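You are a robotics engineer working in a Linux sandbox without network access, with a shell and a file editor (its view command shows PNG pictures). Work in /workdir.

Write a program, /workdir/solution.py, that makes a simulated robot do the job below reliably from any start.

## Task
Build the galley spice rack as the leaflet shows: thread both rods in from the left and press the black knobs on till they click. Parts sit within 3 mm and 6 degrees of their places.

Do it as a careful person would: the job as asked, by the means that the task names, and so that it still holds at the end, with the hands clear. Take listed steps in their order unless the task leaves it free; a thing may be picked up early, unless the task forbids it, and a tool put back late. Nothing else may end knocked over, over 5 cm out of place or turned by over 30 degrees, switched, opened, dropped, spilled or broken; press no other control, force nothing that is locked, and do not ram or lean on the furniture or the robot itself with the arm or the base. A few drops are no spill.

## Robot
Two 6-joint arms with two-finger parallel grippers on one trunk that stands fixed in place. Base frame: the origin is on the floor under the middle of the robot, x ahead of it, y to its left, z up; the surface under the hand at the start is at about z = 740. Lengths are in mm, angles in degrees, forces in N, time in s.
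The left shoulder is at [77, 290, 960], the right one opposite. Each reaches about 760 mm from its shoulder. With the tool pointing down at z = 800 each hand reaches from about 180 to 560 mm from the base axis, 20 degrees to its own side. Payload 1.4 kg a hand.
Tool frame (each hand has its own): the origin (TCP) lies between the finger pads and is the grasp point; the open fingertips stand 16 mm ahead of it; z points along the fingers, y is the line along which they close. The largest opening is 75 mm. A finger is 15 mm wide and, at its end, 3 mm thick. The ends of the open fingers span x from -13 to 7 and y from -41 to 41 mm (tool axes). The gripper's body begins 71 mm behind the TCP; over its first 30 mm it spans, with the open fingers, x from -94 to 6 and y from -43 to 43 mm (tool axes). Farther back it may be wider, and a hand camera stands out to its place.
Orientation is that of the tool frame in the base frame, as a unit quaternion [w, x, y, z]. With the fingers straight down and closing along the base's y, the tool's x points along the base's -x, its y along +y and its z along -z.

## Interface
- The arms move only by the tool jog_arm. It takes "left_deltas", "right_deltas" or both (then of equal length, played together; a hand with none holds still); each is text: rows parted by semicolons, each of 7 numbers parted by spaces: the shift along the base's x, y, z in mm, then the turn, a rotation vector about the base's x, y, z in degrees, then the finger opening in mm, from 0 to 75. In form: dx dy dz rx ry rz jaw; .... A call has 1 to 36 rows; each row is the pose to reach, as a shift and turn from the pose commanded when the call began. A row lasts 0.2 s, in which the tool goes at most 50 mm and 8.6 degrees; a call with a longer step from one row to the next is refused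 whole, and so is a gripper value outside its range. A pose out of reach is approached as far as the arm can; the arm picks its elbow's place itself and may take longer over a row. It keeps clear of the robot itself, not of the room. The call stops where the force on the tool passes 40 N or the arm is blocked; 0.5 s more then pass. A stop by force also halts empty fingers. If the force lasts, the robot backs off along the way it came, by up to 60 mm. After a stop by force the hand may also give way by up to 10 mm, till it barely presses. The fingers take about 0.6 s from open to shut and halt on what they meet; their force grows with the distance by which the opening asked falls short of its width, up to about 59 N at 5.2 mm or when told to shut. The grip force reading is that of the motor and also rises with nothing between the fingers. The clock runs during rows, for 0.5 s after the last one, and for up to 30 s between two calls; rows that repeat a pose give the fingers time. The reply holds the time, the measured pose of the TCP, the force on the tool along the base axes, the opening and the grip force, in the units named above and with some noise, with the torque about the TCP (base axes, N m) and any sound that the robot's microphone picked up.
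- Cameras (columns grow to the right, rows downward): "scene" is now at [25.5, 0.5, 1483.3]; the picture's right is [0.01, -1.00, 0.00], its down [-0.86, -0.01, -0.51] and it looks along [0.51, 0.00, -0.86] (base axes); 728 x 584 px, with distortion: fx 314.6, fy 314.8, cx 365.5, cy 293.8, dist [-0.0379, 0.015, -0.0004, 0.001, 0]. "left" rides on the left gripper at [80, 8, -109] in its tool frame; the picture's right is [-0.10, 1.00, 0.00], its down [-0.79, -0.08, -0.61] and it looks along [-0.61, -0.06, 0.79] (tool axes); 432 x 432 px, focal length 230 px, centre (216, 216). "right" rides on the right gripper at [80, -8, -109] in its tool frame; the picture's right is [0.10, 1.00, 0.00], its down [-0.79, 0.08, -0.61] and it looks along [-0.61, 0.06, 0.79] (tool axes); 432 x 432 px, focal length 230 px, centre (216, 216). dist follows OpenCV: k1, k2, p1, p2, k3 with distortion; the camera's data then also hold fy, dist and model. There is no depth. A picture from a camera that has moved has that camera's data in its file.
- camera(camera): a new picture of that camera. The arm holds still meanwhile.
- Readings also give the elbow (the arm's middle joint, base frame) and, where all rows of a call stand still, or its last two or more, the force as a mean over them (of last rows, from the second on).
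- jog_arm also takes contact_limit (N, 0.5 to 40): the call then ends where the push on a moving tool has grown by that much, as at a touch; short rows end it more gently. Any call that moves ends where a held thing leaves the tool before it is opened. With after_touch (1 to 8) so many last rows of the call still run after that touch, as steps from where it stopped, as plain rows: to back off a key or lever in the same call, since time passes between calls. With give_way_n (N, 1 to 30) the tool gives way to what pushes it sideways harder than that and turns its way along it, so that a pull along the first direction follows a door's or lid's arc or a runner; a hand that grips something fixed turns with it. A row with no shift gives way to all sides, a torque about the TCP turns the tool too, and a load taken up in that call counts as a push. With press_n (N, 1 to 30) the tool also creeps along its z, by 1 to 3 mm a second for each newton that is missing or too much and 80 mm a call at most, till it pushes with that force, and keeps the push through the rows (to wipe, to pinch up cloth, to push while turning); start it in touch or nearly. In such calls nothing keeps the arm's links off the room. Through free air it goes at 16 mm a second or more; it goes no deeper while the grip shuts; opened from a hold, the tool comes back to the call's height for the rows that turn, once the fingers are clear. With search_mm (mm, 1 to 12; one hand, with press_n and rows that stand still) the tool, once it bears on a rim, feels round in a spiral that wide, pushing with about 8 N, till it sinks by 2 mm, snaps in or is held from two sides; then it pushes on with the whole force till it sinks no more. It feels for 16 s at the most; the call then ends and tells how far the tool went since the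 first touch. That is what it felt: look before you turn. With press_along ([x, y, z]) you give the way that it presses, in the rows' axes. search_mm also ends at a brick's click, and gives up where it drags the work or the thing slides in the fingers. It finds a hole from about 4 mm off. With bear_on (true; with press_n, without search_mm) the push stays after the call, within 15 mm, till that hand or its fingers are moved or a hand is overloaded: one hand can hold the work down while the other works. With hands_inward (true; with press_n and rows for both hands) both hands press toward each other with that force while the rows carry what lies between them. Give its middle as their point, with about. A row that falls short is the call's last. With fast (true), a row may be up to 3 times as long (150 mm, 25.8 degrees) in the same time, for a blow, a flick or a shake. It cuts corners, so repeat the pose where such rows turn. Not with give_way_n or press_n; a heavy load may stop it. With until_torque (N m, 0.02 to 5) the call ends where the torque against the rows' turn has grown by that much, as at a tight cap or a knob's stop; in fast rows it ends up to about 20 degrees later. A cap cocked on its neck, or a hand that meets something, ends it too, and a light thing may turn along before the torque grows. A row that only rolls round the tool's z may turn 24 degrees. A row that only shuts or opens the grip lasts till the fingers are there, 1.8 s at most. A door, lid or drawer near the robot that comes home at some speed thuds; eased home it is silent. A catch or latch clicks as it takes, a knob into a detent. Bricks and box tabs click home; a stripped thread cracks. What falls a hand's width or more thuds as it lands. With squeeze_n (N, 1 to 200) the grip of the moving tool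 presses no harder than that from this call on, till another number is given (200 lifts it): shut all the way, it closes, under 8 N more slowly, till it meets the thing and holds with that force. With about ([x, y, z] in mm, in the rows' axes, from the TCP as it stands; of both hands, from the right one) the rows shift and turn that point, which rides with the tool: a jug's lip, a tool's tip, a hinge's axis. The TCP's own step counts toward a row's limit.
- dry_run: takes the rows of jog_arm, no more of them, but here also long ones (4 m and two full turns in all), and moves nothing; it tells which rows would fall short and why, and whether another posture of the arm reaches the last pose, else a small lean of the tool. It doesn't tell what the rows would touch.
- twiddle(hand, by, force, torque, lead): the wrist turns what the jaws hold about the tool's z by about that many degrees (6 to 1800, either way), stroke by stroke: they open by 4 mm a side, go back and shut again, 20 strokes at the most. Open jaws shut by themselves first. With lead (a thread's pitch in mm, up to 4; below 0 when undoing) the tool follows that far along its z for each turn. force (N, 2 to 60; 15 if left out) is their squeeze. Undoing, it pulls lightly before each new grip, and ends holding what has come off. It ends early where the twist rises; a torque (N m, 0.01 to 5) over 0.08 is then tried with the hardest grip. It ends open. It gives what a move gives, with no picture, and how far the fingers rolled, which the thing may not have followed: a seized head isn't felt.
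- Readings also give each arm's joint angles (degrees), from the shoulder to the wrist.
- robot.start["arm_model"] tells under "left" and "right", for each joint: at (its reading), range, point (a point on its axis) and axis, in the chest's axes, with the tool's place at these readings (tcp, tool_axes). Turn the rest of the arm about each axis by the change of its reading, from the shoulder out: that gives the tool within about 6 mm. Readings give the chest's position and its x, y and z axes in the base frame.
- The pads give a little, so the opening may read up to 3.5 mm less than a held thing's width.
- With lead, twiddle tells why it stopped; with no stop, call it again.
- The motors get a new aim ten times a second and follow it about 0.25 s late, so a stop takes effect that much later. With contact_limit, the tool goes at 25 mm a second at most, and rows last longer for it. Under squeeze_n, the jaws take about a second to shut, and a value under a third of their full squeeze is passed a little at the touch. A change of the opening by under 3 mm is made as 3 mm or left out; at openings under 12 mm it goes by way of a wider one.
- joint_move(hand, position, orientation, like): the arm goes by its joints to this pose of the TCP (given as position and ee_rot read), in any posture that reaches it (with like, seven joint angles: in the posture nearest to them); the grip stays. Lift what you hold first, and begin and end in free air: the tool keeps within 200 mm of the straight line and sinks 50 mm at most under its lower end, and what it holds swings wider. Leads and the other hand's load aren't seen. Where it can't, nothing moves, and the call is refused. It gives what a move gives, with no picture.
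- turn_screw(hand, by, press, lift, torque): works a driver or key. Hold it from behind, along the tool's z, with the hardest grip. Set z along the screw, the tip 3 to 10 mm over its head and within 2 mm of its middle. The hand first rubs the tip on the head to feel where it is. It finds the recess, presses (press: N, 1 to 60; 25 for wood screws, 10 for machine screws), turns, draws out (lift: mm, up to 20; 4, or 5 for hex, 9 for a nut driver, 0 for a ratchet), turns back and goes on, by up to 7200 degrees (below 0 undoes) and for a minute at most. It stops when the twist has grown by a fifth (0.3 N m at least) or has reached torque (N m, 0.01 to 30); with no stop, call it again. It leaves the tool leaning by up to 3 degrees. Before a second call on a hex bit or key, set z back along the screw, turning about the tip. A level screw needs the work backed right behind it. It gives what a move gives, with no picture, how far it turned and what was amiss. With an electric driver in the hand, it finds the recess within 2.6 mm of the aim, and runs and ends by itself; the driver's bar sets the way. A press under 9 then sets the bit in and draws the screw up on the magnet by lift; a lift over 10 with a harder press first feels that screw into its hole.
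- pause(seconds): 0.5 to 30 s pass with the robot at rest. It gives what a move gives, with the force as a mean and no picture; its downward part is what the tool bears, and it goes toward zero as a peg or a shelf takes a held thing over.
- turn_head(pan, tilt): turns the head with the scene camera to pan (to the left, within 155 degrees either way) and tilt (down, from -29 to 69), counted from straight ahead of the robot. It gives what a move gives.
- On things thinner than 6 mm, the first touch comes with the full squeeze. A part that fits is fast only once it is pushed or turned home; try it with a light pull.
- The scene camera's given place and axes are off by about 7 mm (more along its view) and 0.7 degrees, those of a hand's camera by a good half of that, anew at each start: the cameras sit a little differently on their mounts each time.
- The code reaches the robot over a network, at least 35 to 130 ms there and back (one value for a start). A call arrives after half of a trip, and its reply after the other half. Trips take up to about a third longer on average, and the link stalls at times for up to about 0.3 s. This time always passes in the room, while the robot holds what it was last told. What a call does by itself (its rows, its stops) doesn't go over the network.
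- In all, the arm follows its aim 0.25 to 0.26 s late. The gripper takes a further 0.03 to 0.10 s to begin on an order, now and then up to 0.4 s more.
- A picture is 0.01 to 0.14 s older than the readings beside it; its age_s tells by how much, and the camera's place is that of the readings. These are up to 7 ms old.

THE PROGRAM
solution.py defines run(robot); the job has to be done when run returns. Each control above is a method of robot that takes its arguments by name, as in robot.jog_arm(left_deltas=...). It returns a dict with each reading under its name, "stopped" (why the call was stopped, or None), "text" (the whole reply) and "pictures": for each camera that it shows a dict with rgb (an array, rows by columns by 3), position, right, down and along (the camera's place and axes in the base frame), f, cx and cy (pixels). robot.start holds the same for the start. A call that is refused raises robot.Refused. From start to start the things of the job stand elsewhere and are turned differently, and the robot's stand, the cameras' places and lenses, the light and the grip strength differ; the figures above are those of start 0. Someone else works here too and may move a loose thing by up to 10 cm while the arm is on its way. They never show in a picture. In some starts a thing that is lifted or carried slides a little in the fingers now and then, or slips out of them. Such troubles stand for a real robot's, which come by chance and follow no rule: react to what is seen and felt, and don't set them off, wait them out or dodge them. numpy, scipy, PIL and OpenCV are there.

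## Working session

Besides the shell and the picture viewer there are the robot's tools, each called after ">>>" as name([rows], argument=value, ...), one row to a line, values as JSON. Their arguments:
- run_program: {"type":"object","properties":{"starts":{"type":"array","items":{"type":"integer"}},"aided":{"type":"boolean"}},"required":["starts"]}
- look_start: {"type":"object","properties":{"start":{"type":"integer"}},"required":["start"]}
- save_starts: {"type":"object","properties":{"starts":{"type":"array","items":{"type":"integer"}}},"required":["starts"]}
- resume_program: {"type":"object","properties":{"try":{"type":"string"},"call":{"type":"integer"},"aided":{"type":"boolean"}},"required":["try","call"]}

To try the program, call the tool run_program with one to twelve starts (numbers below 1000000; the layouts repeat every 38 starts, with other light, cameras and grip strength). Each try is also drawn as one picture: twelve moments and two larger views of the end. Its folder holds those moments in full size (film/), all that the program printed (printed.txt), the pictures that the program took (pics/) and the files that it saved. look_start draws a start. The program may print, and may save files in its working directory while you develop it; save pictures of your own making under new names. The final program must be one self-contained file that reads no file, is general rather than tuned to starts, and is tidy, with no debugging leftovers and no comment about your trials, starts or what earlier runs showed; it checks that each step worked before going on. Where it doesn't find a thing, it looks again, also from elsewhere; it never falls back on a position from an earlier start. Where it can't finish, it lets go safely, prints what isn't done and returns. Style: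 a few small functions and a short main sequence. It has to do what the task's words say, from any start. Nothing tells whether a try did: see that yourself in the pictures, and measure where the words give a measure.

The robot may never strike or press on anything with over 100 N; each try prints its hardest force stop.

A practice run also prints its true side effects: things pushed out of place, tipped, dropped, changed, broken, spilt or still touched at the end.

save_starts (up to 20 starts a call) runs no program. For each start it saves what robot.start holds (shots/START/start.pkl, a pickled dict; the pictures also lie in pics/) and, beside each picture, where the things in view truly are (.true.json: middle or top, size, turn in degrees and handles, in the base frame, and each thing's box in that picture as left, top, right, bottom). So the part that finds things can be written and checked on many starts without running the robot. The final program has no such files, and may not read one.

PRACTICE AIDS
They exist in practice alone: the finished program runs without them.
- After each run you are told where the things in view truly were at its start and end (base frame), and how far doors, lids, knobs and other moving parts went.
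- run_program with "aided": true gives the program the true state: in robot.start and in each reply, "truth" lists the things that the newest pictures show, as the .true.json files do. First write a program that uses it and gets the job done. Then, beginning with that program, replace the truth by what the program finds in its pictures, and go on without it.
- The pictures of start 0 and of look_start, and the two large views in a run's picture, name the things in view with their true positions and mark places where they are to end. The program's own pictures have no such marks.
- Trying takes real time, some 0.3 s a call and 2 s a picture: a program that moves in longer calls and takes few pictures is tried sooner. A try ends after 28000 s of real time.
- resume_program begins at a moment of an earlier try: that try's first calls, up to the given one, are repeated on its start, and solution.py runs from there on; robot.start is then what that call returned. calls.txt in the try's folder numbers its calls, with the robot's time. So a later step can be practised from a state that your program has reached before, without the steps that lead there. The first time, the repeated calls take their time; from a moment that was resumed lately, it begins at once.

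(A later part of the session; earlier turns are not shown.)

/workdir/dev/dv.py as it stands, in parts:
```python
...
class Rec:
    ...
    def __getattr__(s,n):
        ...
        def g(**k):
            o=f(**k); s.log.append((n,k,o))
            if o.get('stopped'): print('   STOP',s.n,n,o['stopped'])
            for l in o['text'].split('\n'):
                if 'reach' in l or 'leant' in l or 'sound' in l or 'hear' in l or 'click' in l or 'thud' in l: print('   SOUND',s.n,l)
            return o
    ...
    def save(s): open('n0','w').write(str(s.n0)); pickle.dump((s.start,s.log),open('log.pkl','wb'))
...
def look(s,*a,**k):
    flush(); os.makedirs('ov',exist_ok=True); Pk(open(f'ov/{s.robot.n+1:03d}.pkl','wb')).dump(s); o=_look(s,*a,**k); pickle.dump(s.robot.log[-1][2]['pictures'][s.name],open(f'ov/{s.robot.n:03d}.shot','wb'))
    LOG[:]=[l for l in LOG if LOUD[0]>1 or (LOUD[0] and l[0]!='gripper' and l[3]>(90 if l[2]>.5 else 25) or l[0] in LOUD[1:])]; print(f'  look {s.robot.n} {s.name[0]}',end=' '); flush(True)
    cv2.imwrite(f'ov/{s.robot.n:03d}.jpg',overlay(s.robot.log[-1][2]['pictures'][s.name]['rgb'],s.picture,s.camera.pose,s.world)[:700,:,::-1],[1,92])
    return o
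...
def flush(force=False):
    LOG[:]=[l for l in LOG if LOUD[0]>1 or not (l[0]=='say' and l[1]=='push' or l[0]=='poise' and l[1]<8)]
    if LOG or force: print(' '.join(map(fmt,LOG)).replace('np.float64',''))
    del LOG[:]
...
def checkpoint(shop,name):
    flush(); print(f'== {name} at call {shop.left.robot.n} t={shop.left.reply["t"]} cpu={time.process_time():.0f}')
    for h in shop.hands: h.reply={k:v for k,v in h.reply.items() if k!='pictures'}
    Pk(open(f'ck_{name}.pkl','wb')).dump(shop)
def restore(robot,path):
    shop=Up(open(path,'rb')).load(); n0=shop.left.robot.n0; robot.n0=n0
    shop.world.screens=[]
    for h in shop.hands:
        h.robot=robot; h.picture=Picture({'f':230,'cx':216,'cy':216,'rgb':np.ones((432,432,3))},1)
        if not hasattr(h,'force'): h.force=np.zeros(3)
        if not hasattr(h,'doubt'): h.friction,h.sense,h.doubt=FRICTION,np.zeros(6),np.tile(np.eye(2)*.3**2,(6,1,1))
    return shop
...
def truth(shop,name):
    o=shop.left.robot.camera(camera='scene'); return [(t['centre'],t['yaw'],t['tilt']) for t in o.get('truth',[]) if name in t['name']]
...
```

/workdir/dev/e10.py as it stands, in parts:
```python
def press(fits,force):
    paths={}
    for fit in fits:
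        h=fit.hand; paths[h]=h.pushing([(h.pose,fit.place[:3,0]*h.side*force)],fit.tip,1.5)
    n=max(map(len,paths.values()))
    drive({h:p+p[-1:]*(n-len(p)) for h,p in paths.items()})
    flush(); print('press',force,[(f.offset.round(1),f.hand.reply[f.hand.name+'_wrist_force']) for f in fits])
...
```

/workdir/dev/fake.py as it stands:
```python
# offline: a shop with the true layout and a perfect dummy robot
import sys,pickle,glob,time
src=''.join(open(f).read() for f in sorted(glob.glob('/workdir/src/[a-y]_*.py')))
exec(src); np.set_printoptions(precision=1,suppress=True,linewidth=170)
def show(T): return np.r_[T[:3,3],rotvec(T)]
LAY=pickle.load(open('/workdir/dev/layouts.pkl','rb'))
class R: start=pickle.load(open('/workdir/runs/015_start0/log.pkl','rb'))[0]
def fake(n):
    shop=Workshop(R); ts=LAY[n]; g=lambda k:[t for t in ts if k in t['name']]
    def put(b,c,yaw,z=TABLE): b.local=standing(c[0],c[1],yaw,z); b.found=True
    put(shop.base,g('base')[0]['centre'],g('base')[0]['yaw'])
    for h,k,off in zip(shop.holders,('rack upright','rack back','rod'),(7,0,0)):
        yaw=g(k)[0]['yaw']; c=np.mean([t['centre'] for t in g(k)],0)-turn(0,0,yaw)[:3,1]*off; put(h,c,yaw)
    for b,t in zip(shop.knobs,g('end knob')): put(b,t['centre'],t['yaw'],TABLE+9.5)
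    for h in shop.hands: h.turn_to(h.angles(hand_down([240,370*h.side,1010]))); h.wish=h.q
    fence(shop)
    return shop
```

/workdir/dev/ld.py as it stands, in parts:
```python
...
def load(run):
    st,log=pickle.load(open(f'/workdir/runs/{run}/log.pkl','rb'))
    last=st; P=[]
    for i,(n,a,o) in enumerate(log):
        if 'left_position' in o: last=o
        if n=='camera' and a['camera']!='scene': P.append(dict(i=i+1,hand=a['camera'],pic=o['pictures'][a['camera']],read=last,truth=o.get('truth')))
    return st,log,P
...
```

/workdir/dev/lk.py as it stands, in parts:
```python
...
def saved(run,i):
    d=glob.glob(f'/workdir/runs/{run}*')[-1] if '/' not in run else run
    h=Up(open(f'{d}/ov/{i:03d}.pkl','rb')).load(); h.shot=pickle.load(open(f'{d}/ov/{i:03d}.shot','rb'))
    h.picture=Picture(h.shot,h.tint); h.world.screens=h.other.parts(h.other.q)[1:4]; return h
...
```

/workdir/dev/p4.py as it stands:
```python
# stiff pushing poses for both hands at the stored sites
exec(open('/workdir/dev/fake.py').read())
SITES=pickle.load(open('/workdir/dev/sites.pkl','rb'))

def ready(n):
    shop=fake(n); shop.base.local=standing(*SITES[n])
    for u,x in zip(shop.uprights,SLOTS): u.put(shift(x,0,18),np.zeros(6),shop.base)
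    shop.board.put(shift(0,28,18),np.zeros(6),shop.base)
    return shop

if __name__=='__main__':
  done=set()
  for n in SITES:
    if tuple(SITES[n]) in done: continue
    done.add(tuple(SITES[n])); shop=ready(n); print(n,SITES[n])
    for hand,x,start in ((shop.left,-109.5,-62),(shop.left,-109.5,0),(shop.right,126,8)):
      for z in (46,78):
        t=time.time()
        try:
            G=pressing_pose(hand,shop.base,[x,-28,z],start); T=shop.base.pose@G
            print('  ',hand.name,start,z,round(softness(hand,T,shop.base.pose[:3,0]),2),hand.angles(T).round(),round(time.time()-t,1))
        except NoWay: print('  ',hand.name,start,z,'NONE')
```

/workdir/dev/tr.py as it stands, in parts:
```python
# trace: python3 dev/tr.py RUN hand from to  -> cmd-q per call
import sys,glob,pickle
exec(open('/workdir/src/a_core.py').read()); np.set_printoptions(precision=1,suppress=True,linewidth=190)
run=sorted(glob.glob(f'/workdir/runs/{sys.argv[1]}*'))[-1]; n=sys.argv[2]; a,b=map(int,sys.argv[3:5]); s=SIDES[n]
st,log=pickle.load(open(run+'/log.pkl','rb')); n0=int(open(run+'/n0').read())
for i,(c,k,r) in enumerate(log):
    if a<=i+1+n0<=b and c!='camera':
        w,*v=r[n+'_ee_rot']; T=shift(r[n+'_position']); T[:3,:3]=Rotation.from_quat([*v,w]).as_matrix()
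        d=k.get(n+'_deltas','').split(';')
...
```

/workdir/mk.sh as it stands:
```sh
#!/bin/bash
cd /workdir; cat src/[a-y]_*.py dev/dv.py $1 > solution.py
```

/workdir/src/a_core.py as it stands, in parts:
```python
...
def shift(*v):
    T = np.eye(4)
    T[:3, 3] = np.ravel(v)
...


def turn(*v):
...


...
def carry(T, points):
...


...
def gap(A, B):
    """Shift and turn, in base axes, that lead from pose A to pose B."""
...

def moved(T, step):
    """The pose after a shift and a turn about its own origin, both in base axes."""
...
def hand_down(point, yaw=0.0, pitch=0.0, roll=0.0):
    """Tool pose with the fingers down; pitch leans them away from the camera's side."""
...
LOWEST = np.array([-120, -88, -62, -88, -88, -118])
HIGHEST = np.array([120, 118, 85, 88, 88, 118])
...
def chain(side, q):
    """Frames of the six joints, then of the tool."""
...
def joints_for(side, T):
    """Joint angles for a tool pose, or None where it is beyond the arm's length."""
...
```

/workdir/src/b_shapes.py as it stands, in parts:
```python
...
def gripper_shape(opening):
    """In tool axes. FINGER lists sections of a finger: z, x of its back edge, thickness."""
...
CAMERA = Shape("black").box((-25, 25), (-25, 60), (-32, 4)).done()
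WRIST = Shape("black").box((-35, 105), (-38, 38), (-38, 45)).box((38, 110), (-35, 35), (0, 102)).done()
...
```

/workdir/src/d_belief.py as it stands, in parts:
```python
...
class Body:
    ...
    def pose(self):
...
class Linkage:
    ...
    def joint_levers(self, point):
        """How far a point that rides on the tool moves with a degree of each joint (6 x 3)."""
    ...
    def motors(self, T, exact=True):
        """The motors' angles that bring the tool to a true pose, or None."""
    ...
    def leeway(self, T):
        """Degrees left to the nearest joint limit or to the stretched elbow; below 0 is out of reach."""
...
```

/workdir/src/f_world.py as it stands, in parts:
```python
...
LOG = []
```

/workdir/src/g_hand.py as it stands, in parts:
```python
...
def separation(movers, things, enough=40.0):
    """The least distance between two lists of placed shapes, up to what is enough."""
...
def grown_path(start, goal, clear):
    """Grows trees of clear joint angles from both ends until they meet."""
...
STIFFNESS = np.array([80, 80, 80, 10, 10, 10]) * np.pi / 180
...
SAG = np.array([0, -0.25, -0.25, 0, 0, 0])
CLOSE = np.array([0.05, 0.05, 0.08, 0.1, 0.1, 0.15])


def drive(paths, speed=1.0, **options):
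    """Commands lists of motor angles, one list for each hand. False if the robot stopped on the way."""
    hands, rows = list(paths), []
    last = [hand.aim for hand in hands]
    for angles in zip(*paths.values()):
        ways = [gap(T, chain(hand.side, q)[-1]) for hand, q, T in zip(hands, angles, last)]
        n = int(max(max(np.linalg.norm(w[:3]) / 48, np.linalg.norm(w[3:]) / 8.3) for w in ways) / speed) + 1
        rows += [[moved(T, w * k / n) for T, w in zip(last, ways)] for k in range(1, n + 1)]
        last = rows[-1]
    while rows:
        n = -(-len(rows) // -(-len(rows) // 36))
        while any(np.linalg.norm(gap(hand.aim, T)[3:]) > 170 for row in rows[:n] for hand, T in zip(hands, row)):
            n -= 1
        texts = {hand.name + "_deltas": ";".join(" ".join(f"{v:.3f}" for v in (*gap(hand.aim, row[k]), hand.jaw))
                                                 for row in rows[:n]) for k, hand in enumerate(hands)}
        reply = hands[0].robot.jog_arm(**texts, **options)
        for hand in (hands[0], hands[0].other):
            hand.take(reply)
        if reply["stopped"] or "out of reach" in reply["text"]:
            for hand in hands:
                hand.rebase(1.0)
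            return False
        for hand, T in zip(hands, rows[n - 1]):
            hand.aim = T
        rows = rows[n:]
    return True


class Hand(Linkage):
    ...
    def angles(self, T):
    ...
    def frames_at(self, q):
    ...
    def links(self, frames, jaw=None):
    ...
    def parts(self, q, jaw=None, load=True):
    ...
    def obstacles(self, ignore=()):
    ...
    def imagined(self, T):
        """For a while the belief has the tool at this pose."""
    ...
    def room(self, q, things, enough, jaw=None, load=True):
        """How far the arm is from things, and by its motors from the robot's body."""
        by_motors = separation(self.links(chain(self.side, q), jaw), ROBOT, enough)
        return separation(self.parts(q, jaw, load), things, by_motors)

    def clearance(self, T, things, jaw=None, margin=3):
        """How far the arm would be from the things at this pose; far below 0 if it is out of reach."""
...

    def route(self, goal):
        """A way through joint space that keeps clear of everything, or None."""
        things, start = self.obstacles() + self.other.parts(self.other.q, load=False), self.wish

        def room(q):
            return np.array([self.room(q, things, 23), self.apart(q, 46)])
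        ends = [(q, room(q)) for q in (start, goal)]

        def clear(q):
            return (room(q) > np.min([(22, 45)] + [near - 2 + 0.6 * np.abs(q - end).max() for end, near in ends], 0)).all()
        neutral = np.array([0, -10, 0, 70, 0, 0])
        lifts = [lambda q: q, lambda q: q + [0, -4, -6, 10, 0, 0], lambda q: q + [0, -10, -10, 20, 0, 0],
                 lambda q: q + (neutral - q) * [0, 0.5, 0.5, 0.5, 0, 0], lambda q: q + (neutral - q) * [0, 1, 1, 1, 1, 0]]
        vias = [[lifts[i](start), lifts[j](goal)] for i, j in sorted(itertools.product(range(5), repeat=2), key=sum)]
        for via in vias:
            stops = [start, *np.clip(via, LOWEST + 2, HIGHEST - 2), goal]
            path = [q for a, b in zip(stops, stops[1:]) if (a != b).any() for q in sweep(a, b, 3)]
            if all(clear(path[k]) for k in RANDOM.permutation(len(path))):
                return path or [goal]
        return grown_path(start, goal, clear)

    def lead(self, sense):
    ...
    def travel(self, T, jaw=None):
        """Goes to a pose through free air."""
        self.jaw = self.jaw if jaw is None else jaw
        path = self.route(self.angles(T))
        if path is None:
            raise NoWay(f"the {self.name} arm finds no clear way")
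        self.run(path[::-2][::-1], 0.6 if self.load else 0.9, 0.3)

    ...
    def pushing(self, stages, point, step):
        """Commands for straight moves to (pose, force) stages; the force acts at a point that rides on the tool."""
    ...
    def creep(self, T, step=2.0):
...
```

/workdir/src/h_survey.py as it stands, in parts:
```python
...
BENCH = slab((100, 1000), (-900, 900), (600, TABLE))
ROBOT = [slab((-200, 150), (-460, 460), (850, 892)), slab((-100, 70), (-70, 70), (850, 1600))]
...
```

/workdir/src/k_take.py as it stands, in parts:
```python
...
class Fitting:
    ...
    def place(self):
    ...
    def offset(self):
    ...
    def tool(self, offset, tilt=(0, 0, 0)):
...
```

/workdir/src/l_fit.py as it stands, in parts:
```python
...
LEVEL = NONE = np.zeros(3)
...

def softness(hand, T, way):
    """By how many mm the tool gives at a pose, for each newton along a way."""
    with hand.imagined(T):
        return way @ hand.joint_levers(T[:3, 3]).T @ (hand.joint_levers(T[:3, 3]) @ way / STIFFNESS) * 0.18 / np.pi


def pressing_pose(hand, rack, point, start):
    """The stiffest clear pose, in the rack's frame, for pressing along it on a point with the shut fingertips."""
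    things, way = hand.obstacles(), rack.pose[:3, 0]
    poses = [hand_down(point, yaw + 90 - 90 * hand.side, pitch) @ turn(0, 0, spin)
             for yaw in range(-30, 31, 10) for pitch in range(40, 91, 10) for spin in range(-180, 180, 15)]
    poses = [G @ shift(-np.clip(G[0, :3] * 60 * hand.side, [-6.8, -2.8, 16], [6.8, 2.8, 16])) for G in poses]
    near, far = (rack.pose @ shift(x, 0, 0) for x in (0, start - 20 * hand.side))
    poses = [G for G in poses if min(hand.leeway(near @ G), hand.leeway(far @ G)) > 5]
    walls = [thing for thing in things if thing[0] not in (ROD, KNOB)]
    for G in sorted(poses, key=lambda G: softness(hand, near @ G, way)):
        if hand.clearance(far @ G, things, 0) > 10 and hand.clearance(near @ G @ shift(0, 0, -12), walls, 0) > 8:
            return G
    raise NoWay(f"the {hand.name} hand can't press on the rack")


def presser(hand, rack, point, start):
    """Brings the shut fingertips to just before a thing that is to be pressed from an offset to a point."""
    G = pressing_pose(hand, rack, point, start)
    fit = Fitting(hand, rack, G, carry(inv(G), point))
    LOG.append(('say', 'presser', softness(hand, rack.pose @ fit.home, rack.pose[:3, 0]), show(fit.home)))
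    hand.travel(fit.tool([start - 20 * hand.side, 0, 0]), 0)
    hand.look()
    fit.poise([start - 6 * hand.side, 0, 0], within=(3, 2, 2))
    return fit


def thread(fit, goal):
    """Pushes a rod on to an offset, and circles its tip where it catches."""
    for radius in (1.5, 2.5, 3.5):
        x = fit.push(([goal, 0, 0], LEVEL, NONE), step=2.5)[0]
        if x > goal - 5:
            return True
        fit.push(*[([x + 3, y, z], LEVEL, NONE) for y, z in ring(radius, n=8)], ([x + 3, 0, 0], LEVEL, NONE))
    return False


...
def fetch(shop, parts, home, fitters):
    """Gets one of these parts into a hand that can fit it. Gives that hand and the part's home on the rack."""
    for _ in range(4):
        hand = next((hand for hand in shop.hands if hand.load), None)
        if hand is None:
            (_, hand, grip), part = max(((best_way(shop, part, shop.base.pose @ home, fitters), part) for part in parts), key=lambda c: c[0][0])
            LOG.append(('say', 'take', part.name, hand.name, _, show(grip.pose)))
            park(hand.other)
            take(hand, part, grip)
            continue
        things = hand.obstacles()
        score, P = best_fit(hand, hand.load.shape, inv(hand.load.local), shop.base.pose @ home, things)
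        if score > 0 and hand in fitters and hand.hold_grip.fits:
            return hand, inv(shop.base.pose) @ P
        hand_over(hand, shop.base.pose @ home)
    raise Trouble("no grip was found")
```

```bash
cd /workdir
cat > /tmp/z.py <<'E'
__name__='x'
exec(open('/workdir/dev/p4.py').read())
def comp(hand,T,p,rack):
    with hand.imagined(T): l=hand.joint_levers(p)@rack[:3,:3]
    return l.T@(l/STIFFNESS[:,None])*.18/np.pi
for n in (0,6):
  shop=ready(n); rack=shop.base.pose
  for hand,x in ((shop.left,-109.5),(shop.right,126)):
    point=[x,-28,45.3]; out=[]; things=hand.obstacles()
    for yaw,pitch,spin in itertools.product(range(-30,31,10),range(50,91,5),range(-180,180,15)):
        G=hand_down(point,yaw+90-90*hand.side,pitch)@turn(0,0,spin); G=G@shift(-np.clip(G[0,:3]*60*hand.side,[-6.8,-2.8,16],[6.8,2.8,16])); T=rack@G
        if hand.leeway(T)>4:
            C=comp(hand,T,carry(rack,point),rack); out.append((C[0,0]+.4*C[1,1],np.diag(C),yaw,pitch,spin,T))
    k=0
    for s,C,yaw,pitch,spin,T in sorted(out,key=lambda o:o[0]):
        q=hand.motors(T@shift(0,0,-12)); P=hand.parts(q,0)
        cl=[round(separation([p],things)) for p in P]+[round(separation(hand.links(chain(hand.side,q),0),ROBOT))]
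        if min(cl)>0 or k==0:
            print(n,hand.name,round(s,2),C.round(1),yaw,pitch,spin,hand.angles(T).round(),cl); k+=1
            if k>6: break
E
python3 /tmp/z.py
```

```text
0 left 1.5 [0.5 2.5 4. ] 0 80 165 [  -1.   63.   59.  -36.  -80. -109.] [-48, 40, -33, 40, 40]
0 left 2.22 [0.6 4.  3.7] 0 75 -90 [ -3.  43.  56. -21. -75. -13.] [15, 8, 8, 40, 8]
0 left 2.31 [0.5 4.6 2.4] 10 80 -90 [ -1.  58.  66. -82. -75. -49.] [11, 16, 18, 23, 16]
0 left 2.41 [0.7 4.3 3.8] 0 60 -180 [ -2.  41.  64. -19. -60. -94.] [3, 40, 36, 40, 40]
0 left 2.42 [0.5 4.7 2.8] 10 75 -90 [ -2.  48.  67. -63. -71. -40.] [14, 4, 31, 30, 4]
0 left 2.44 [0.7 4.4 3.5] 0 75 -75 [ -4.  40.  58. -23. -74.  -0.] [15, 17, 21, 40, 26]
0 left 2.47 [0.9 3.9 3.8] -10 75 -90 [ -5.  46.  41.  21. -74.  19.] [15, 14, 5, 40, 14]
0 right 1.61 [0.5 2.9 3.8] 0 80 150 [-4. 59. 46.  4. 79. 40.] [-50, 13, -52, 40, 13]
0 right 1.96 [0.6 3.4 4. ] 0 80 90 [-1. 48. 49.  2. 80. -8.] [11, 20, 3, 40, 20]
0 right 2.1 [0.5 4.  3. ] -10 80 90 [ -3.  52.  65. -61.  78.  34.] [11, 16, 35, 40, 16]
0 right 2.15 [0.7 3.7 3.9] 0 80 75 [ -1.  45.  51.  -0.  80. -21.] [10, 3, 16, 40, 34]
0 right 2.23 [0.7 3.9 3.9] 0 75 90 [-1. 43. 52. -2. 75. -3.] [20, 8, 19, 40, 8]
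0 right 2.28 [0.6 4.2 3.3] -10 75 90 [ -2.  45.  65. -46.  73.  27.] [20, 4, 40, 40, 4]
0 right 2.31 [0.5 4.5 2.8] -10 80 75 [ -3.  49.  67. -62.  78.  22.] [12, 6, 38, 37, 25]
6 left 2.17 [0.9 3.1 4.2] -20 80 -180 [ -24.   61.   43.  -35.  -79. -112.] [-38, 40, -18, 40, 40]
6 left 2.72 [1.  4.2 3.8] -20 80 -75 [-25.  49.  40. -26. -79. -13.] [5, 2, 4, 40, 40]
6 left 2.95 [1.2 4.5 3.9] -20 75 -75 [-26.  45.  39. -15. -74.  -7.] [10, 16, 18, 40, 40]
6 left 2.96 [1.2 4.4 4.4] -20 60 -180 [ -25.   44.   45.   -8.  -60. -100.] [3, 40, 16, 40, 40]
6 left 3.03 [1.  5.  2.7] -10 80 -90 [-25.  56.  51. -72. -72. -57.] [3, 25, 17, 40, 25]
6 left 3.04 [1.4 4.  4.4] -30 60 -180 [-25.  48.  31.  19. -60. -80.] [2, 40, 3, 40, 40]
6 left 3.07 [1.  5.1 3.2] -10 75 -90 [-25.  49.  51. -55. -69. -47.] [3, 14, 27, 40, 14]
6 right 2.4 [1.3 2.6 3.6] -30 80 135 [-39.  60.  51.  19.  77.   4.] [-41, -20, -56, 17, -20]
6 right 3.07 [1.4 4.1 3.5] -10 60 -180 [-33.  46.  52.  27.  53.  49.] [3, 40, 8, 40, 13]
6 right 3.07 [1.3 4.5 3.6] 0 60 -180 [-30.  48.  44.  39.  49.  41.] [3, 40, 3, 40, 40]
6 right 3.18 [1.5 4.2 3.7] -20 75 75 [-31.  44.  49.  32.  72. -51.] [21, 9, 11, 40, 9]
6 right 3.22 [1.2 5.2 3.5] 20 70 -90 [-27.  52.  36.  65.  40. 107.] [22, 40, 2, 40, 31]
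6 right 3.22 [1.3 4.7 3.8] -10 75 75 [-27.  49.  39.  50.  68. -64.] [20, 16, 4, 40, 16]
6 right 3.25 [1.2 5.  3.1] 10 70 -90 [-31.  50.  44.  57.  45. 111.] [15, 40, 2, 40, 15]
```

```bash
cd /workdir; python3 - <<'E'
s=open('src/l_fit.py').read()
a=s.index('def softness'); b=s.index('def pressing_pose')
s=s[:a]+'''def softness(hand, T, rack):
    """By how many mm a newton the tool gives at a pose: along the rack and, counting less, across it."""
    with hand.imagined(T):
        levers = hand.joint_levers(T[:3, 3]) @ rack.pose[:3, :2]
    return (levers ** 2 / STIFFNESS[:, None]).sum(0) @ [1, 0.4] * 0.18 / np.pi


'''+s[b:]
s=s.replace("    things, way = hand.obstacles(), rack.pose[:3, 0]\n","    things = hand.obstacles()\n")
s=s.replace("softness(hand, near @ G, way)","softness(hand, near @ G, rack)").replace("softness(hand, rack.pose @ fit.home, rack.pose[:3, 0])","softness(hand, rack.pose @ fit.home, rack)")
s=s.replace("for pitch in range(40, 91, 10)","for pitch in range(45, 86, 5)")
s=s.replace("things, 0) > 10 and hand.clearance(near @ G @ shift(0, 0, -12), walls, 0) > 8","things, 0) > 6 and hand.clearance(near @ G @ shift(0, 0, -12), walls, 0) > 6")
s=s.replace('''def thread(''','''def press(fits, force):
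    """Two hands press toward each other along the rack, and a little downward, which keeps it from turning."""
    paths = {}
    for fit in fits:
        push = fit.place[:3, :3] @ [force * fit.hand.side, 0, -force * 0.12]
        paths[fit.hand] = fit.hand.pushing([(fit.tool(fit.offset * [1, 0, 0]), push)], fit.tip, 1.5)
    rows = max(map(len, paths.values()))
    drive({hand: path + path[-1:] * (rows - len(path)) for hand, path in paths.items()})
    LOG.append(('say', 'press', force, *[f.offset.round(1) for f in fits], *[np.array(f.hand.reply[f.hand.name + '_wrist_force']) for f in fits]))
    return fits[0].hand.reply


def thread(''')
open('src/l_fit.py','w').write(s)
E
cat > dev/e11.py <<'E'
def main(robot):
    shop=restore(robot,'/workdir/runs/047_start0/ck_knob2.pkl'); L,R=shop.hands; z=45.3
    L.creep(shift(0,25,0)@L.pose,4); back=presser(L,shop.base,[-109.5,-28,z],0); back.push(([-1,0,0],LEVEL,NONE))
    fit=presser(R,shop.base,[126,-28,z],4); fit.push(([2,0,0],LEVEL,NONE)); checkpoint(shop,'knob3')
    for F in (4,8,11,14,17,20,23,26,29,32):
        t=press([back,fit],F)['text']; flush()
        if 'click' in t or L.reply['stopped']: print([l for l in t.split('\n') if not l.startswith(('left','right'))],[k for k in L.reply if not k.startswith(('left','right'))]); break
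        if max(np.abs(f.offset[1:]).max() for f in (back,fit))>8: break
    print(truth(shop,'end knob'),truth(shop,'guard'),truth(shop,'base'))
    press([back,fit],0); fit.push(([25,0,0],LEVEL,NONE),step=4); back.push(([-25,0,0],LEVEL,NONE),step=4); R.look()
E
./mk.sh dev/e11.py
```

```text
(no output)
```

>>> resume_program(try="047_start0", call=368, aided=true)

```text
start 0: the program ran to its end; ended at 956 s after 3 calls; force stops 0; side effects: none; picture: runs/049_start0/film.png
truly, at the start (base frame, mm): spice rack base middle [385.0, 5.0, 749.0], turned 62.0 degrees; rack upright middle [469.0, 289.0, 797.0], turned -104.0 degrees; rack upright middle [457.0, 239.0, 797.0], turned -104.0 degrees; rack upright middle [444.0, 188.0, 797.0], turned -104.0 degrees; rack back board middle [598.0, 96.0, 788.0], turned -89.0 degrees; guard rail rod middle [559.0, -191.0, 761.0], turned -72.0 degrees; guard rail rod middle [605.0, -177.0, 761.0], turned -72.0 degrees; rail end knob middle [353.0, -186.0, 750.0], turned 58.0 degrees; rail end knob middle [393.0, -256.0, 750.0], turned 80.0 degrees; upright holder middle [450.0, 241.0, 751.0], turned -104.0 degrees; rail rest middle [581.0, -182.0, 751.0], turned -72.0 degrees; back board holder middle [598.0, 96.0, 752.0], turned -89.0 degrees; power outlet middle [515.0, 380.0, 760.0], turned -90.0 degrees; battery gauge middle [430.0, 440.0, 759.0], turned -90.0 degrees; charging outlet middle [515.0, 450.0, 760.0], turned -90.0 degrees; dimmer knob middle [590.0, 380.0, 750.0], turned -90.0 degrees
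truly, at the end (base frame, mm): spice rack base middle [277.0, 1.0, 749.0], turned -90.0 degrees; rack upright middle [278.0, 101.0, 793.0], turned -90.0 degrees; rack upright middle [278.0, 1.0, 792.0], turned -90.0 degrees; rack upright middle [278.0, -99.0, 792.0], turned -90.0 degrees; rack back board middle [306.0, 1.0, 801.0], turned -90.0 degrees; guard rail rod middle [250.0, -2.0, 785.0], turned 180.0 degrees; guard rail rod middle [250.0, -2.0, 817.0], turned -180.0 degrees; rail end knob middle [353.0, -186.0, 750.0], turned 58.0 degrees; rail end knob middle [250.0, -117.0, 785.0], turned 180.0 degrees; upright holder middle [449.0, 241.0, 751.0], turned -105.0 degrees; battery gauge middle [430.0, 440.0, 759.0], turned -90.0 degrees; power outlet middle [515.0, 380.0, 760.0], turned -90.0 degrees; back board holder middle [607.0, 98.0, 752.0], turned -82.0 degrees; rail rest middle [581.0, -181.0, 751.0], turned -72.0 degrees; charging outlet middle [515.0, 450.0, 760.0], turned -90.0 degrees; dimmer knob middle [590.0, 380.0, 750.0], turned -90.0 degrees
   SOUND 371 left hand out of reach, approached as far as the arm can: row 18 (row 18: the arm would meet the robot's body; short by 13.0 mm and 2.0 degrees)
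[presser 2.34 [-126.45  -23.58   47.15  -70.42   76.85  -47.  ]]
Traceback (most recent call last):
  File "solution.py", line 1851, in run
    try: main(robot)
         ~~~~^^^^^^^
  File "solution.py", line 1860, in main
    L.creep(shift(0,25,0)@L.pose,4); back=presser(L,shop.base,[-109.5,-28,z],0); back.push(([-1,0,0],LEVEL,NONE))
                                          ~~~~~~~^^^^^^^^^^^^^^^^^^^^^^^^^^^^^^
  File "solution.py", line 1684, in presser
    hand.travel(fit.tool([start - 20 * hand.side, 0, 0]), 0)
    ~~~~~~~~~~~^^^^^^^^^^^^^^^^^^^^^^^^^^^^^^^^^^^^^^^^^^^^^
  File "solution.py", line 1067, in travel
    self.run(path[::-2][::-1], 0.6 if self.load else 0.9, 0.3)
    ~~~~~~~~^^^^^^^^^^^^^^^^^^^^^^^^^^^^^^^^^^^^^^^^^^^^^^^^^^
  File "solution.py", line 1058, in run
    raise Trouble(f"the {self.name} arm was stopped on its way")
<run_path>.Trouble: the left arm was stopped on its way
```

```bash
cd /workdir; cat > dev/e12.py <<'E'
def main(robot):
    shop=restore(robot,'/workdir/runs/046_start0/ck_rods.pkl'); L,R=shop.hands
    L.creep(shift(0,40,0)@L.pose,4); L.travel(hand_down([330,250,960]),0); out=[]; rng=np.random.default_rng(1)
    while len(out)<500:
        T=hand_down(rng.uniform([190,80,770],[300,330,850]),rng.uniform(-130,-50),rng.uniform(30,88))@turn(0,0,rng.uniform(-180,180))
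        q=joints_for(1,T)
        if q is None or min((q-LOWEST).min(),(HIGHEST-q).min())<3: continue
        s=separation(L.links(chain(1,q),0),ROBOT,60)
        if not -15<s<50: continue
        q0=joints_for(1,L.aim); far=shift(90,0,20)@T; q1=joints_for(1,far)
        if q1 is None or min((q1-LOWEST).min(),(HIGHEST-q1).min())<1:
            far=shift(50,0,0)@T; q1=joints_for(1,far)
            if q1 is None or min((q1-LOWEST).min(),(HIGHEST-q1).min())<1: continue
        rows=[chain(1,q0+(q1-q0)*k/6)[-1] for k in range(1,7)]+[T]
        try: r=robot.r.dry_run(left_deltas=';'.join(' '.join(f'{v:.2f}' for v in (*gap(L.aim,P),0)) for P in rows))
        except robot.Refused as e: continue
        out.append((q,s,r['text']))
    pickle.dump((out,L.camera.local,robot.start),open('guard.pkl','wb')); print(out[0][2][:600]); print([k for k in r])
E
./mk.sh dev/e12.py
```

```text
(no output)
```

>>> resume_program(try="046_start0", call=317, aided=true)

```text
start 0: the program ran to its end; ended at 878 s after 502 calls; force stops 0; side effects: none; picture: runs/050_start0/film.png
truly, at the start (base frame, mm): spice rack base middle [385.0, 5.0, 749.0], turned 62.0 degrees; rack upright middle [469.0, 289.0, 797.0], turned -104.0 degrees; rack upright middle [457.0, 239.0, 797.0], turned -104.0 degrees; rack upright middle [444.0, 188.0, 797.0], turned -104.0 degrees; rack back board middle [598.0, 96.0, 788.0], turned -89.0 degrees; guard rail rod middle [559.0, -191.0, 761.0], turned -72.0 degrees; guard rail rod middle [605.0, -177.0, 761.0], turned -72.0 degrees; rail end knob middle [353.0, -186.0, 750.0], turned 58.0 degrees; rail end knob middle [393.0, -256.0, 750.0], turned 80.0 degrees; upright holder middle [450.0, 241.0, 751.0], turned -104.0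 degrees; rail rest middle [581.0, -182.0, 751.0], turned -72.0 degrees; back board holder middle [598.0, 96.0, 752.0], turned -89.0 degrees; power outlet middle [515.0, 380.0, 760.0], turned -90.0 degrees; battery gauge middle [430.0, 440.0, 759.0], turned -90.0 degrees; charging outlet middle [515.0, 450.0, 760.0], turned -90.0 degrees; dimmer knob middle [590.0, 380.0, 750.0], turned -90.0 degrees
truly, at the end (base frame, mm): spice rack base middle [277.0, 1.0, 749.0], turned -90.0 degrees; rack upright middle [278.0, 101.0, 793.0], turned -90.0 degrees; rack upright middle [278.0, 1.0, 792.0], turned -90.0 degrees; rack upright middle [277.0, -99.0, 793.0], turned -90.0 degrees; rack back board middle [306.0, 1.0, 801.0], turned -90.0 degrees; guard rail rod middle [250.0, -2.0, 785.0], turned 180.0 degrees; guard rail rod middle [250.0, -2.0, 817.0], turned 180.0 degrees; rail end knob middle [353.0, -186.0, 750.0], turned 58.0 degrees; rail end knob middle [393.0, -256.0, 750.0], turned 80.0 degrees; upright holder middle [449.0, 241.0, 751.0], turned -105.0 degrees; battery gauge middle [430.0, 440.0, 759.0], turned -90.0 degrees; charging outlet middle [515.0, 450.0, 760.0], turned -90.0 degrees; back board holder middle [607.0, 98.0, 752.0], turned -82.0 degrees
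every row is in reach
['stopped', 'text', 'every row is in reach', 'truth', 'pictures']
```

```bash
cd /workdir; cat > /tmp/z.py <<'E'
exec(open('/workdir/dev/lk.py').read())
import re
out,cam,st=pickle.load(open('/workdir/runs/050_start0/guard.pkl','rb'))
print(collections.Counter(re.sub(r'[\d.]+','N',t)[:150] for q,s,t in out).most_common(8))
bad=np.array(["robot's body" in t for q,s,t in out]); ok=np.array([t.startswith('every') for q,s,t in out]); S=np.array([s for q,s,t in out])
for lo in range(-15,50,5):
    m=(S>=lo)&(S<lo+5); print(lo,(bad&m).sum(),(ok&m).sum(),end=' | ')
print()
for (q,s,t),b in zip(out,bad):
    if b and s>8:
        fr=chain(1,q); print(q.round(),round(s),'cam',(fr[6]@cam)[:3,3].round(),[round(separation([p],ROBOT,99)) for p in ((gripper_shape(0),fr[6]),(CAMERA,fr[6]@cam),(WRIST,fr[3]))],t[-45:])
E
python3 /tmp/z.py | head -40
```

```text
[('every row is in reach', 394), ("left hand would fall short: row N (row N: the arm would meet the robot's body; short by N mm and N degrees; no clear posture reaches the last pose fro", 101), ("left hand would fall short: row N (row N: the arm would meet the robot's body; short by N mm and N degrees; another posture of the arm reaches the las", 4), ('left hand would fall short: row N, N (row N: joint N at its end (N is at the shoulder); short by N mm and N degrees; no clear posture reaches the last', 1)]
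-15 25 16 | -10 27 14 | -5 17 25 | 0 13 28 | 5 12 38 | 10 4 25 | 15 2 39 | 20 3 35 | 25 2 41 | 30 0 42 | 35 0 35 | 40 0 29 | 45 0 27 | 
[ 18.  50.  41.  60. -33. -69.] 20 cam [296. 241. 901.] [20, 99, 55] 8.0, 10.0, -8.0] degrees about the base axes)
[ -0.  -2.  59.  36. -30.  -8.] 25 cam [120. 261. 944.] [36, 25, 60] 12.0, 8.0, -4.0] degrees about the base axes)
[  35.   39.   47.   68.  -43. -107.] 10 cam [342. 342. 881.] [10, 99, 19] 0.0, 5.0, -10.0] degrees about the base axes)
[ 37.  67.  40.  61. -64. -68.] 20 cam [319. 368. 866.] [34, 99, 20] her posture of the arm reaches the last pose)
[  5.  39.  50.  24. -66.  52.] 25 cam [161. 303. 776.] [47, 25, 78] her posture of the arm reaches the last pose)
[ 36.  56.  37.  60. -24. -74.] 28 cam [305. 310. 861.] [32, 99, 28] 11.0, 9.0, -6.0] degrees about the base axes)
[  24.   50.   45.   64.  -50. -102.] 8 cam [350. 295. 854.] [8, 99, 31] 9.0, 5.0, -11.0] degrees about the base axes)
[ 52.  59.  31.  66. -19. -75.] 12 cam [299. 385. 851.] [20, 99, 12] 28.0, 4.0, 10.0] degrees about the base axes)
[ 54.  69.  31.  69. -34. -76.] 24 cam [302. 407. 829.] [31, 73, 24] 14.0, 1.0, -5.0] degrees about the base axes)
[ 18.  27.  49.  52. -55.  88.] 11 cam [173. 368. 804.] [25, 11, 54] 0.0, 6.0, -10.0] degrees about the base axes)
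[-11.  31.  63. -10. -75.  25.] 17 cam [151. 245. 781.] [29, 17, 61] 12.0, 4.0, -8.0] degrees about the base axes)
[ 56.  66.  32.  59. -35. -30.] 10 cam [219. 391. 891.] [10, 28, 28] 13.0, 1.0, -7.0] degrees about the base axes)
[   8.   53.   47.   71.  -63. -112.] 13 cam [340. 233. 825.] [13, 99, 43] 3.0, 2.0, -15.0] degrees about the base axes)
[ 32.  30.  54.  49. -36. -58.] 9 cam [250. 278. 963.] [10, 69, 9] 5.0, 9.0, -11.0] degrees about the base axes)
[ 36.  47.  43.  64. -31. -54.] 14 cam [272. 310. 939.] [14, 91, 20] 3.0, 5.0, -14.0] degrees about the base axes)
[ 35.   9.  61.  29. -36. -15.] 9 cam [140. 286. 933.] [9, 17, 21] her posture of the arm reaches the last pose)
```

```bash
cd /workdir; python3 - <<'E'
s=open('src/g_hand.py').read()
s=s.replace("by_motors = separation(self.links(chain(self.side, q), jaw), ROBOT, enough)","by_motors = separation(self.links(chain(self.side, q), jaw), ROBOT, enough + GUARD) - GUARD")
s=s.replace("CLOSE = np.array(","GUARD = 20\nCLOSE = np.array(")
s=s.replace('''    def route(self, goal):
        """A way through joint space that keeps clear of everything, or None."""''','''    def routes(self, goal):
        """Ways through joint space that keep clear of everything."""''')
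s=s.replace('''                return path or [goal]
        return grown_path(start, goal, clear)
''','''                yield path or [goal]
        yield from filter(None, (grown_path(start, goal, clear) for _ in range(2)))

    def permitted(self, path):
        """Whether the robot's own guard lets the arm follow these motor angles."""
        poses = [chain(self.side, q)[-1] for q in path[::-(len(path) // 24 + 1)][::-1]]
        return "fall short" not in self.robot.dry_run(**self.deltas(poses))["text"]

    def deltas(self, poses):
        return {self.name + "_deltas": ";".join(" ".join(f"{v:.3f}" for v in (*gap(self.aim, T), self.jaw)) for T in poses)}
''')
s=s.replace('''        texts = {hand.name + "_deltas": ";".join(" ".join(f"{v:.3f}" for v in (*gap(hand.aim, row[k]), hand.jaw))
                                                 for row in rows[:n]) for k, hand in enumerate(hands)}
        reply = hands[0].robot.jog_arm(**texts, **options)
''','''        texts = collections.ChainMap(*[hand.deltas([row[k] for row in rows[:n]]) for k, hand in enumerate(hands)])
        reply = hands[0].robot.jog_arm(**texts)
''')
s=s.replace("def drive(paths, speed=1.0, **options):","def drive(paths, speed=1.0):")
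s=s.replace('''        path = self.route(self.angles(T))
        if path is None:
''','''        path = next(filter(self.permitted, itertools.islice(self.routes(self.angles(T)), 6)), None)
        if path is None:
''')
open('src/g_hand.py','w').write(s)
s=open('dev/dv.py').read()
s=s.replace("if 'reach' in l or","if 'out of reach' in l or 'fall short' in l or").replace("print('   SOUND',s.n,l)","print('   SOUND',s.n,l[:150])")
open('dev/dv.py','w').write(s)
E
python3 dev/p4.py | awk '/NONE/{print} /^[0-9]/{printf "\n%s", $0} /^ /{printf " %s", $4}'; ./mk.sh dev/e11.py
```

```text
0 [280.   0. -90.]Traceback (most recent call last):
  File "/workdir/dev/p4.py", line 21, in <module>
    print('  ',hand.name,start,z,round(softness(hand,T,shop.base.pose[:3,0]),2),hand.angles(T).round(),round(time.time()-t,1))
                                       ~~~~~~~~^^^^^^^^^^^^^^^^^^^^^^^^^^^^^
  File "<string>", line 1668, in softness
AttributeError: 'numpy.ndarray' object has no attribute 'pose'
```

```bash
cd /workdir; sed -i 's/softness(hand,T,shop.base.pose\[:3,0\])/softness(hand,T,shop.base)/' dev/p4.py; python3 dev/p4.py | awk '/NONE/{print} /^[0-9]/{printf "\n%s", $0} /^ /{printf " %s", $4}'
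```

```text
0 [280.   0. -90.] 2.65 1.95 2.65 1.72 2.61 1.73
2 [280.   0. 270.] 2.65 1.95 2.65 1.72 2.61 1.73
4 [290. -60. 270.] 3.53 2.32 2.97 2.45 2.86 2.23
6 [ 280. -100.  -90.] 3.04 2.62 2.87 2.32 3.13 2.54
7 [290. -20. 270.] 2.76 2.07 2.81 1.89 2.67 1.76
9 [280. -20. -90.] 2.72 2.02 2.72 1.81 2.63 1.98
15 [ 260.  -100.   -82.5] 4.2 2.87 4.2 2.87 3.31 2.67
19 [270.   0. -90.] 3.01 1.92 3.01 1.94 2.57 1.69
26 [290. -60. -90.] 3.61 2.72 2.97 2.23 2.86 2.23
35 [ 280. -100.  270.] 3.04 2.62 2.87 2.32 3.13 2.54
```

>>> resume_program(try="047_start0", call=368, aided=true)

```text
start 0: the program ran to its end; ended at 962 s after 8 calls; force stops 1, the hardest at 40 N; side effects: none; picture: runs/051_start0/film.png
truly, at the start (base frame, mm): spice rack base middle [385.0, 5.0, 749.0], turned 62.0 degrees; rack upright middle [469.0, 289.0, 797.0], turned -104.0 degrees; rack upright middle [457.0, 239.0, 797.0], turned -104.0 degrees; rack upright middle [444.0, 188.0, 797.0], turned -104.0 degrees; rack back board middle [598.0, 96.0, 788.0], turned -89.0 degrees; guard rail rod middle [559.0, -191.0, 761.0], turned -72.0 degrees; guard rail rod middle [605.0, -177.0, 761.0], turned -72.0 degrees; rail end knob middle [353.0, -186.0, 750.0], turned 58.0 degrees; rail end knob middle [393.0, -256.0, 750.0], turned 80.0 degrees; upright holder middle [450.0, 241.0, 751.0], turned -104.0 degrees; rail rest middle [581.0, -182.0, 751.0], turned -72.0 degrees; back board holder middle [598.0, 96.0, 752.0], turned -89.0 degrees; power outlet middle [515.0, 380.0, 760.0], turned -90.0 degrees; battery gauge middle [430.0, 440.0, 759.0], turned -90.0 degrees; charging outlet middle [515.0, 450.0, 760.0], turned -90.0 degrees; dimmer knob middle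 [590.0, 380.0, 750.0], turned -90.0 degrees
truly, at the end (base frame, mm): spice rack base middle [277.0, 1.0, 749.0], turned -90.0 degrees; rack upright middle [278.0, 101.0, 793.0], turned -90.0 degrees; rack upright middle [278.0, 1.0, 792.0], turned -90.0 degrees; rack upright middle [278.0, -99.0, 792.0], turned -90.0 degrees; rack back board middle [306.0, 1.0, 801.0], turned -90.0 degrees; guard rail rod middle [250.0, -2.0, 785.0], turned 180.0 degrees; guard rail rod middle [250.0, -2.0, 817.0], turned -180.0 degrees; rail end knob middle [353.0, -186.0, 750.0], turned 58.0 degrees; rail end knob middle [250.0, -117.0, 785.0], turned 180.0 degrees; upright holder middle [449.0, 241.0, 751.0], turned -105.0 degrees; rail rest middle [581.0, -181.0, 751.0], turned -72.0 degrees; battery gauge middle [430.0, 440.0, 759.0], turned -90.0 degrees; back board holder middle [607.0, 98.0, 752.0], turned -82.0 degrees; power outlet middle [515.0, 380.0, 760.0], turned -90.0 degrees; charging outlet middle [515.0, 450.0, 760.0], turned -90.0 degrees; dimmer knob middle [590.0, 380.0, 750.0], turned -90.0 degrees
[presser 2.65 [-126.51  -28.     48.91 -159.66    0.    -83.11]]
  look 372 l back boar:0.82/125/2.2 upright:0.86/109/0.3 base:0.72/113/0.1 rod:0.43/69/0.3
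   STOP 376 jog_arm stopped in row 34 (right hand): the force on the tool passed its limit at 40 N (the readings are from after the stop); the commanded pose is now the measured one
[at [-2.1 -2.3 -0.2] [-0.1 -0.1 -0.1]] [presser 2.6 [ 143.01  -28.     48.91   -0.   -125.     -0.  ]]
Traceback (most recent call last):
  File "solution.py", line 1859, in run
    try: main(robot)
         ~~~~^^^^^^^
  File "solution.py", line 1869, in main
    fit=presser(R,shop.base,[126,-28,z],4); fit.push(([2,0,0],LEVEL,NONE)); checkpoint(shop,'knob3')
  File "solution.py", line 1692, in presser
    hand.travel(fit.tool([start - 20 * hand.side, 0, 0]), 0)
    ~~~~~~~~~~~^^^^^^^^^^^^^^^^^^^^^^^^^^^^^^^^^^^^^^^^^^^^^
  File "solution.py", line 1075, in travel
    self.run(path[::-2][::-1], 0.6 if self.load else 0.9, 0.3)
    ~~~~~~~~^^^^^^^^^^^^^^^^^^^^^^^^^^^^^^^^^^^^^^^^^^^^^^^^^^
  File "solution.py", line 1066, in run
    raise Trouble(f"the {self.name} arm was stopped on its way")
<run_path>.Trouble: the right arm was stopped on its way
```

```bash
cd /workdir; python3 dev/tr.py 051 right 374 376 | cut -c1-200; cat > /tmp/z.py <<'E'
exec(open('/workdir/dev/lk.py').read())
st,log=pickle.load(open('/workdir/runs/051_start0/log.pkl','rb'))
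c,k,r=log[-1]; r0=log[-3][2]
def rd(r,n='right'):
    w,*v=r[n+'_ee_rot']; T=shift(r[n+'_position']); T[:3,:3]=Rotation.from_quat([*v,w]).as_matrix(); return T
T0=rd(r0); h=saved('051',372).other
for i,row in list(enumerate(k['right_deltas'].split(';')))[::3]:
    T=moved(T0,np.array(row.split(),float)[:6]); q=joints_for(-1,T); fr=h.frames_at(q)
    print(i+1,q.round(),fr[6][:3,3].round(),'J4',fr[3][:3,3].round(),[round(separation([p],[BENCH],99)) for p in h.links(fr,0)],round(h.room(q,h.obstacles(),99,0)))
print(r['right_wrist_force'],r['right_wrist_torque'])
E
python3 /tmp/z.py;  python3 -c "
from PIL import Image; import glob
f=sorted(glob.glob('runs/051_start0/film/*'))[-1]; im=Image.open(f); im.crop((300,120,640,400)).resize((1020,840),Image.LANCZOS).save('pics/m.png')"
```

```text
374 953.0 1 q [ 3.3 38.  31.2 64.8 39.8 92.9] p [ 258.5 -148.2  833.8] F [2.0, -0.9, -1.0] w 38.5 0.0  []
1 [ 3. 37. 30. 66. 40. 92.] [ 263. -154.  837.] J4 [ 387. -285.  970.] [60, 99, 80, 99] 19
4 [ 1. 29. 24. 67. 33. 88.] [ 305. -174.  866.] J4 [ 400. -297. 1035.] [99, 99, 99, 99] 39
7 [-2. 20. 18. 68. 26. 85.] [ 340. -200.  905.] J4 [ 397. -310. 1104.] [99, 99, 99, 99] 67
10 [-4. 12. 13. 69. 19. 82.] [ 368. -229.  953.] J4 [ 378. -321. 1172.] [99, 99, 99, 99] 97
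13 [-6.  3.  7. 70. 12. 80.] [ 383. -261. 1011.] J4 [ 343. -330. 1239.] [99, 99, 99, 99] 99
16 [-8. -5.  1. 71.  5. 77.] [ 384. -294. 1076.] J4 [ 293. -334. 1298.] [99, 99, 99, 99] 99
19 [-9. -8.  1. 68.  4. 75.] [ 388. -306. 1094.] J4 [ 275. -338. 1308.] [99, 99, 99, 99] 99
22 [-9.  0. 10. 59. 12. 75.] [ 413. -284. 1024.] J4 [ 325. -344. 1240.] [99, 99, 99, 99] 99
25 [-9.  9. 21. 47. 22. 75.] [ 413. -257.  942.] J4 [ 355. -348. 1152.] [99, 99, 99, 99] 99
28 [-9. 21. 38. 29. 37. 75.] [ 365. -215.  843.] J4 [ 346. -346. 1027.] [86, 99, 99, 99] 60
31 [-9. 34. 55. 11. 52. 75.] [ 279. -177.  794.] J4 [ 288. -336.  937.] [17, 99, 72, 99] 17
34 [-9. 38. 60.  6. 57. 74.] [ 247. -166.  791.] J4 [ 262. -332.  917.] [6, 99, 47, 99] 6
[-1.1, 1.7, -0.5] [0.11, -0.13, -0.04]Traceback (most recent call last):
  File "/workdir/dev/tr.py", line 8, in <module>
    w,*v=r[n+'_ee_rot']; T=shift(r[n+'_position']); T[:3,:3]=Rotation.from_quat([*v,w]).as_matrix()
         ~^^^^^^^^^^^^^
KeyError: 'right_ee_rot'
```

View /workdir/pics/m.png

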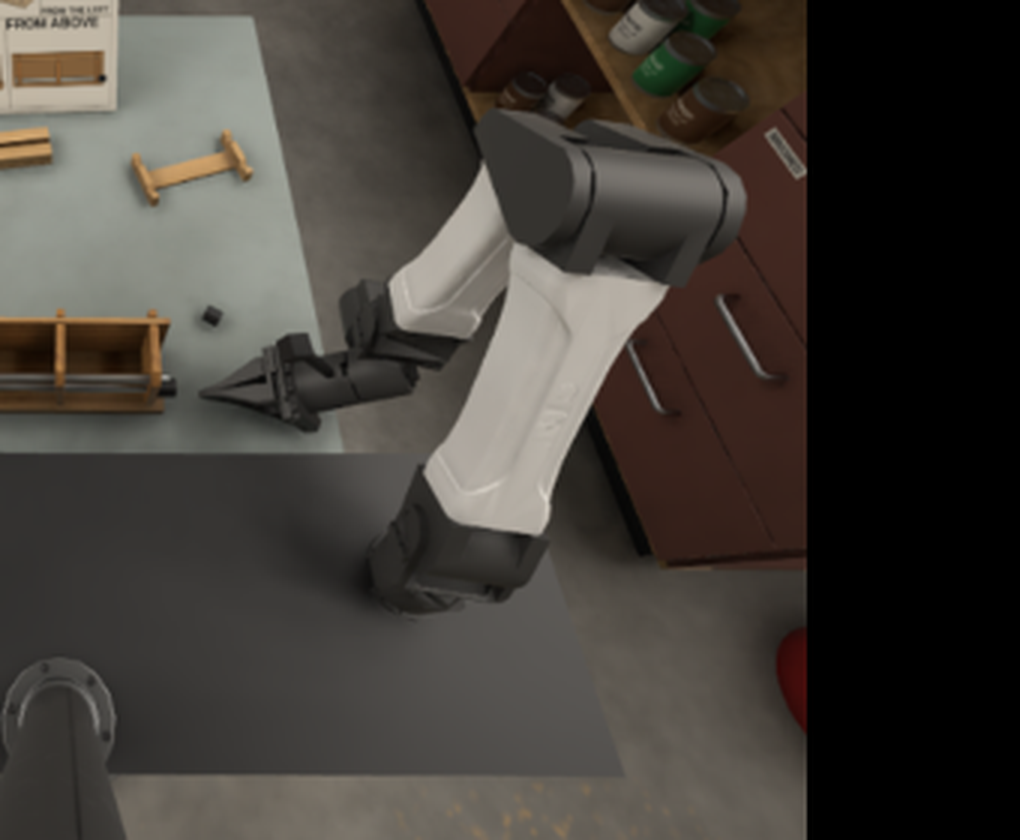

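```bash
cd /workdir; sed -i "s/c!='camera'/c not in ('camera','dry_run')/" dev/tr.py; python3 dev/tr.py 051 right 376 376 | cut -c1-420; cat >> /tmp/z.py <<'E'
q=joints_for(-1,rd(r)); fr=h.frames_at(q); print(fr[6][:3,3],[round(separation([p],[BENCH],99),1) for p in h.links(fr,0)])
print(carry(fr[6],[[-94,0,-71],[-94,43,-71],[-94,-43,-71],[-94,0,-101]]))
for i,row in list(enumerate(k['right_deltas'].split(';')))[28:]:
    T=moved(T0,np.array(row.split(),float)[:6]); q=joints_for(-1,T); fr=h.frames_at(q); print(i+1,q.round(1),carry(fr[6],[[-94,0,-71],[-94,43,-71],[-94,-43,-71]])[:,2])
E
python3 /tmp/z.py | tail -13
```

```text
376 961.8 35 q [-9.1 37.2 59.8  7.9 53.4 74.7] p [ 245.3 -168.7  788.5] F [-1.1, 1.7, -0.5] w 0.0 0.1 stopped in row 34 (right hand): the force on the tool passed its limit at 40 N (the readings are from after the stop); the commanded pose is now the measured one ['stops so far: 1, the hardest at 40 N', 'stopped in row 34 (right hand): the force on the tool passed its limit at 40 N (the readings are from after the st
[-1.1, 1.7, -0.5] [0.11, -0.13, -0.04]
[ 245.18 -171.02  784.7 ] [np.float64(4.6), 99, np.float64(49.6), 99]
[[ 243.53 -284.15  751.91]
 [ 286.5  -284.29  750.22]
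 [ 200.56 -284.01  753.59]
 [ 244.16 -308.19  769.85]]
29 [-8.8 25.5 43.6 23.1 42.2 74.7] [814.13 820.37 807.89]
30 [-8.8 29.7 49.2 17.2 47.3 74.6] [786.12 790.23 782.01]
31 [-8.8 33.9 54.7 11.4 52.3 74.5] [765.08 766.98 763.18]
32 [-8.7 38.1 60.3  5.6 57.4 74.4] [751.41 751.02 751.8 ]
33 [-8.7 38.1 60.3  5.6 57.4 74.4] [751.41 751.02 751.8 ]
34 [-8.7 38.1 60.3  5.6 57.4 74.4] [751.41 751.02 751.8 ]
35 [-8.7 38.1 60.3  5.6 57.4 74.4] [751.41 751.02 751.8 ]
```

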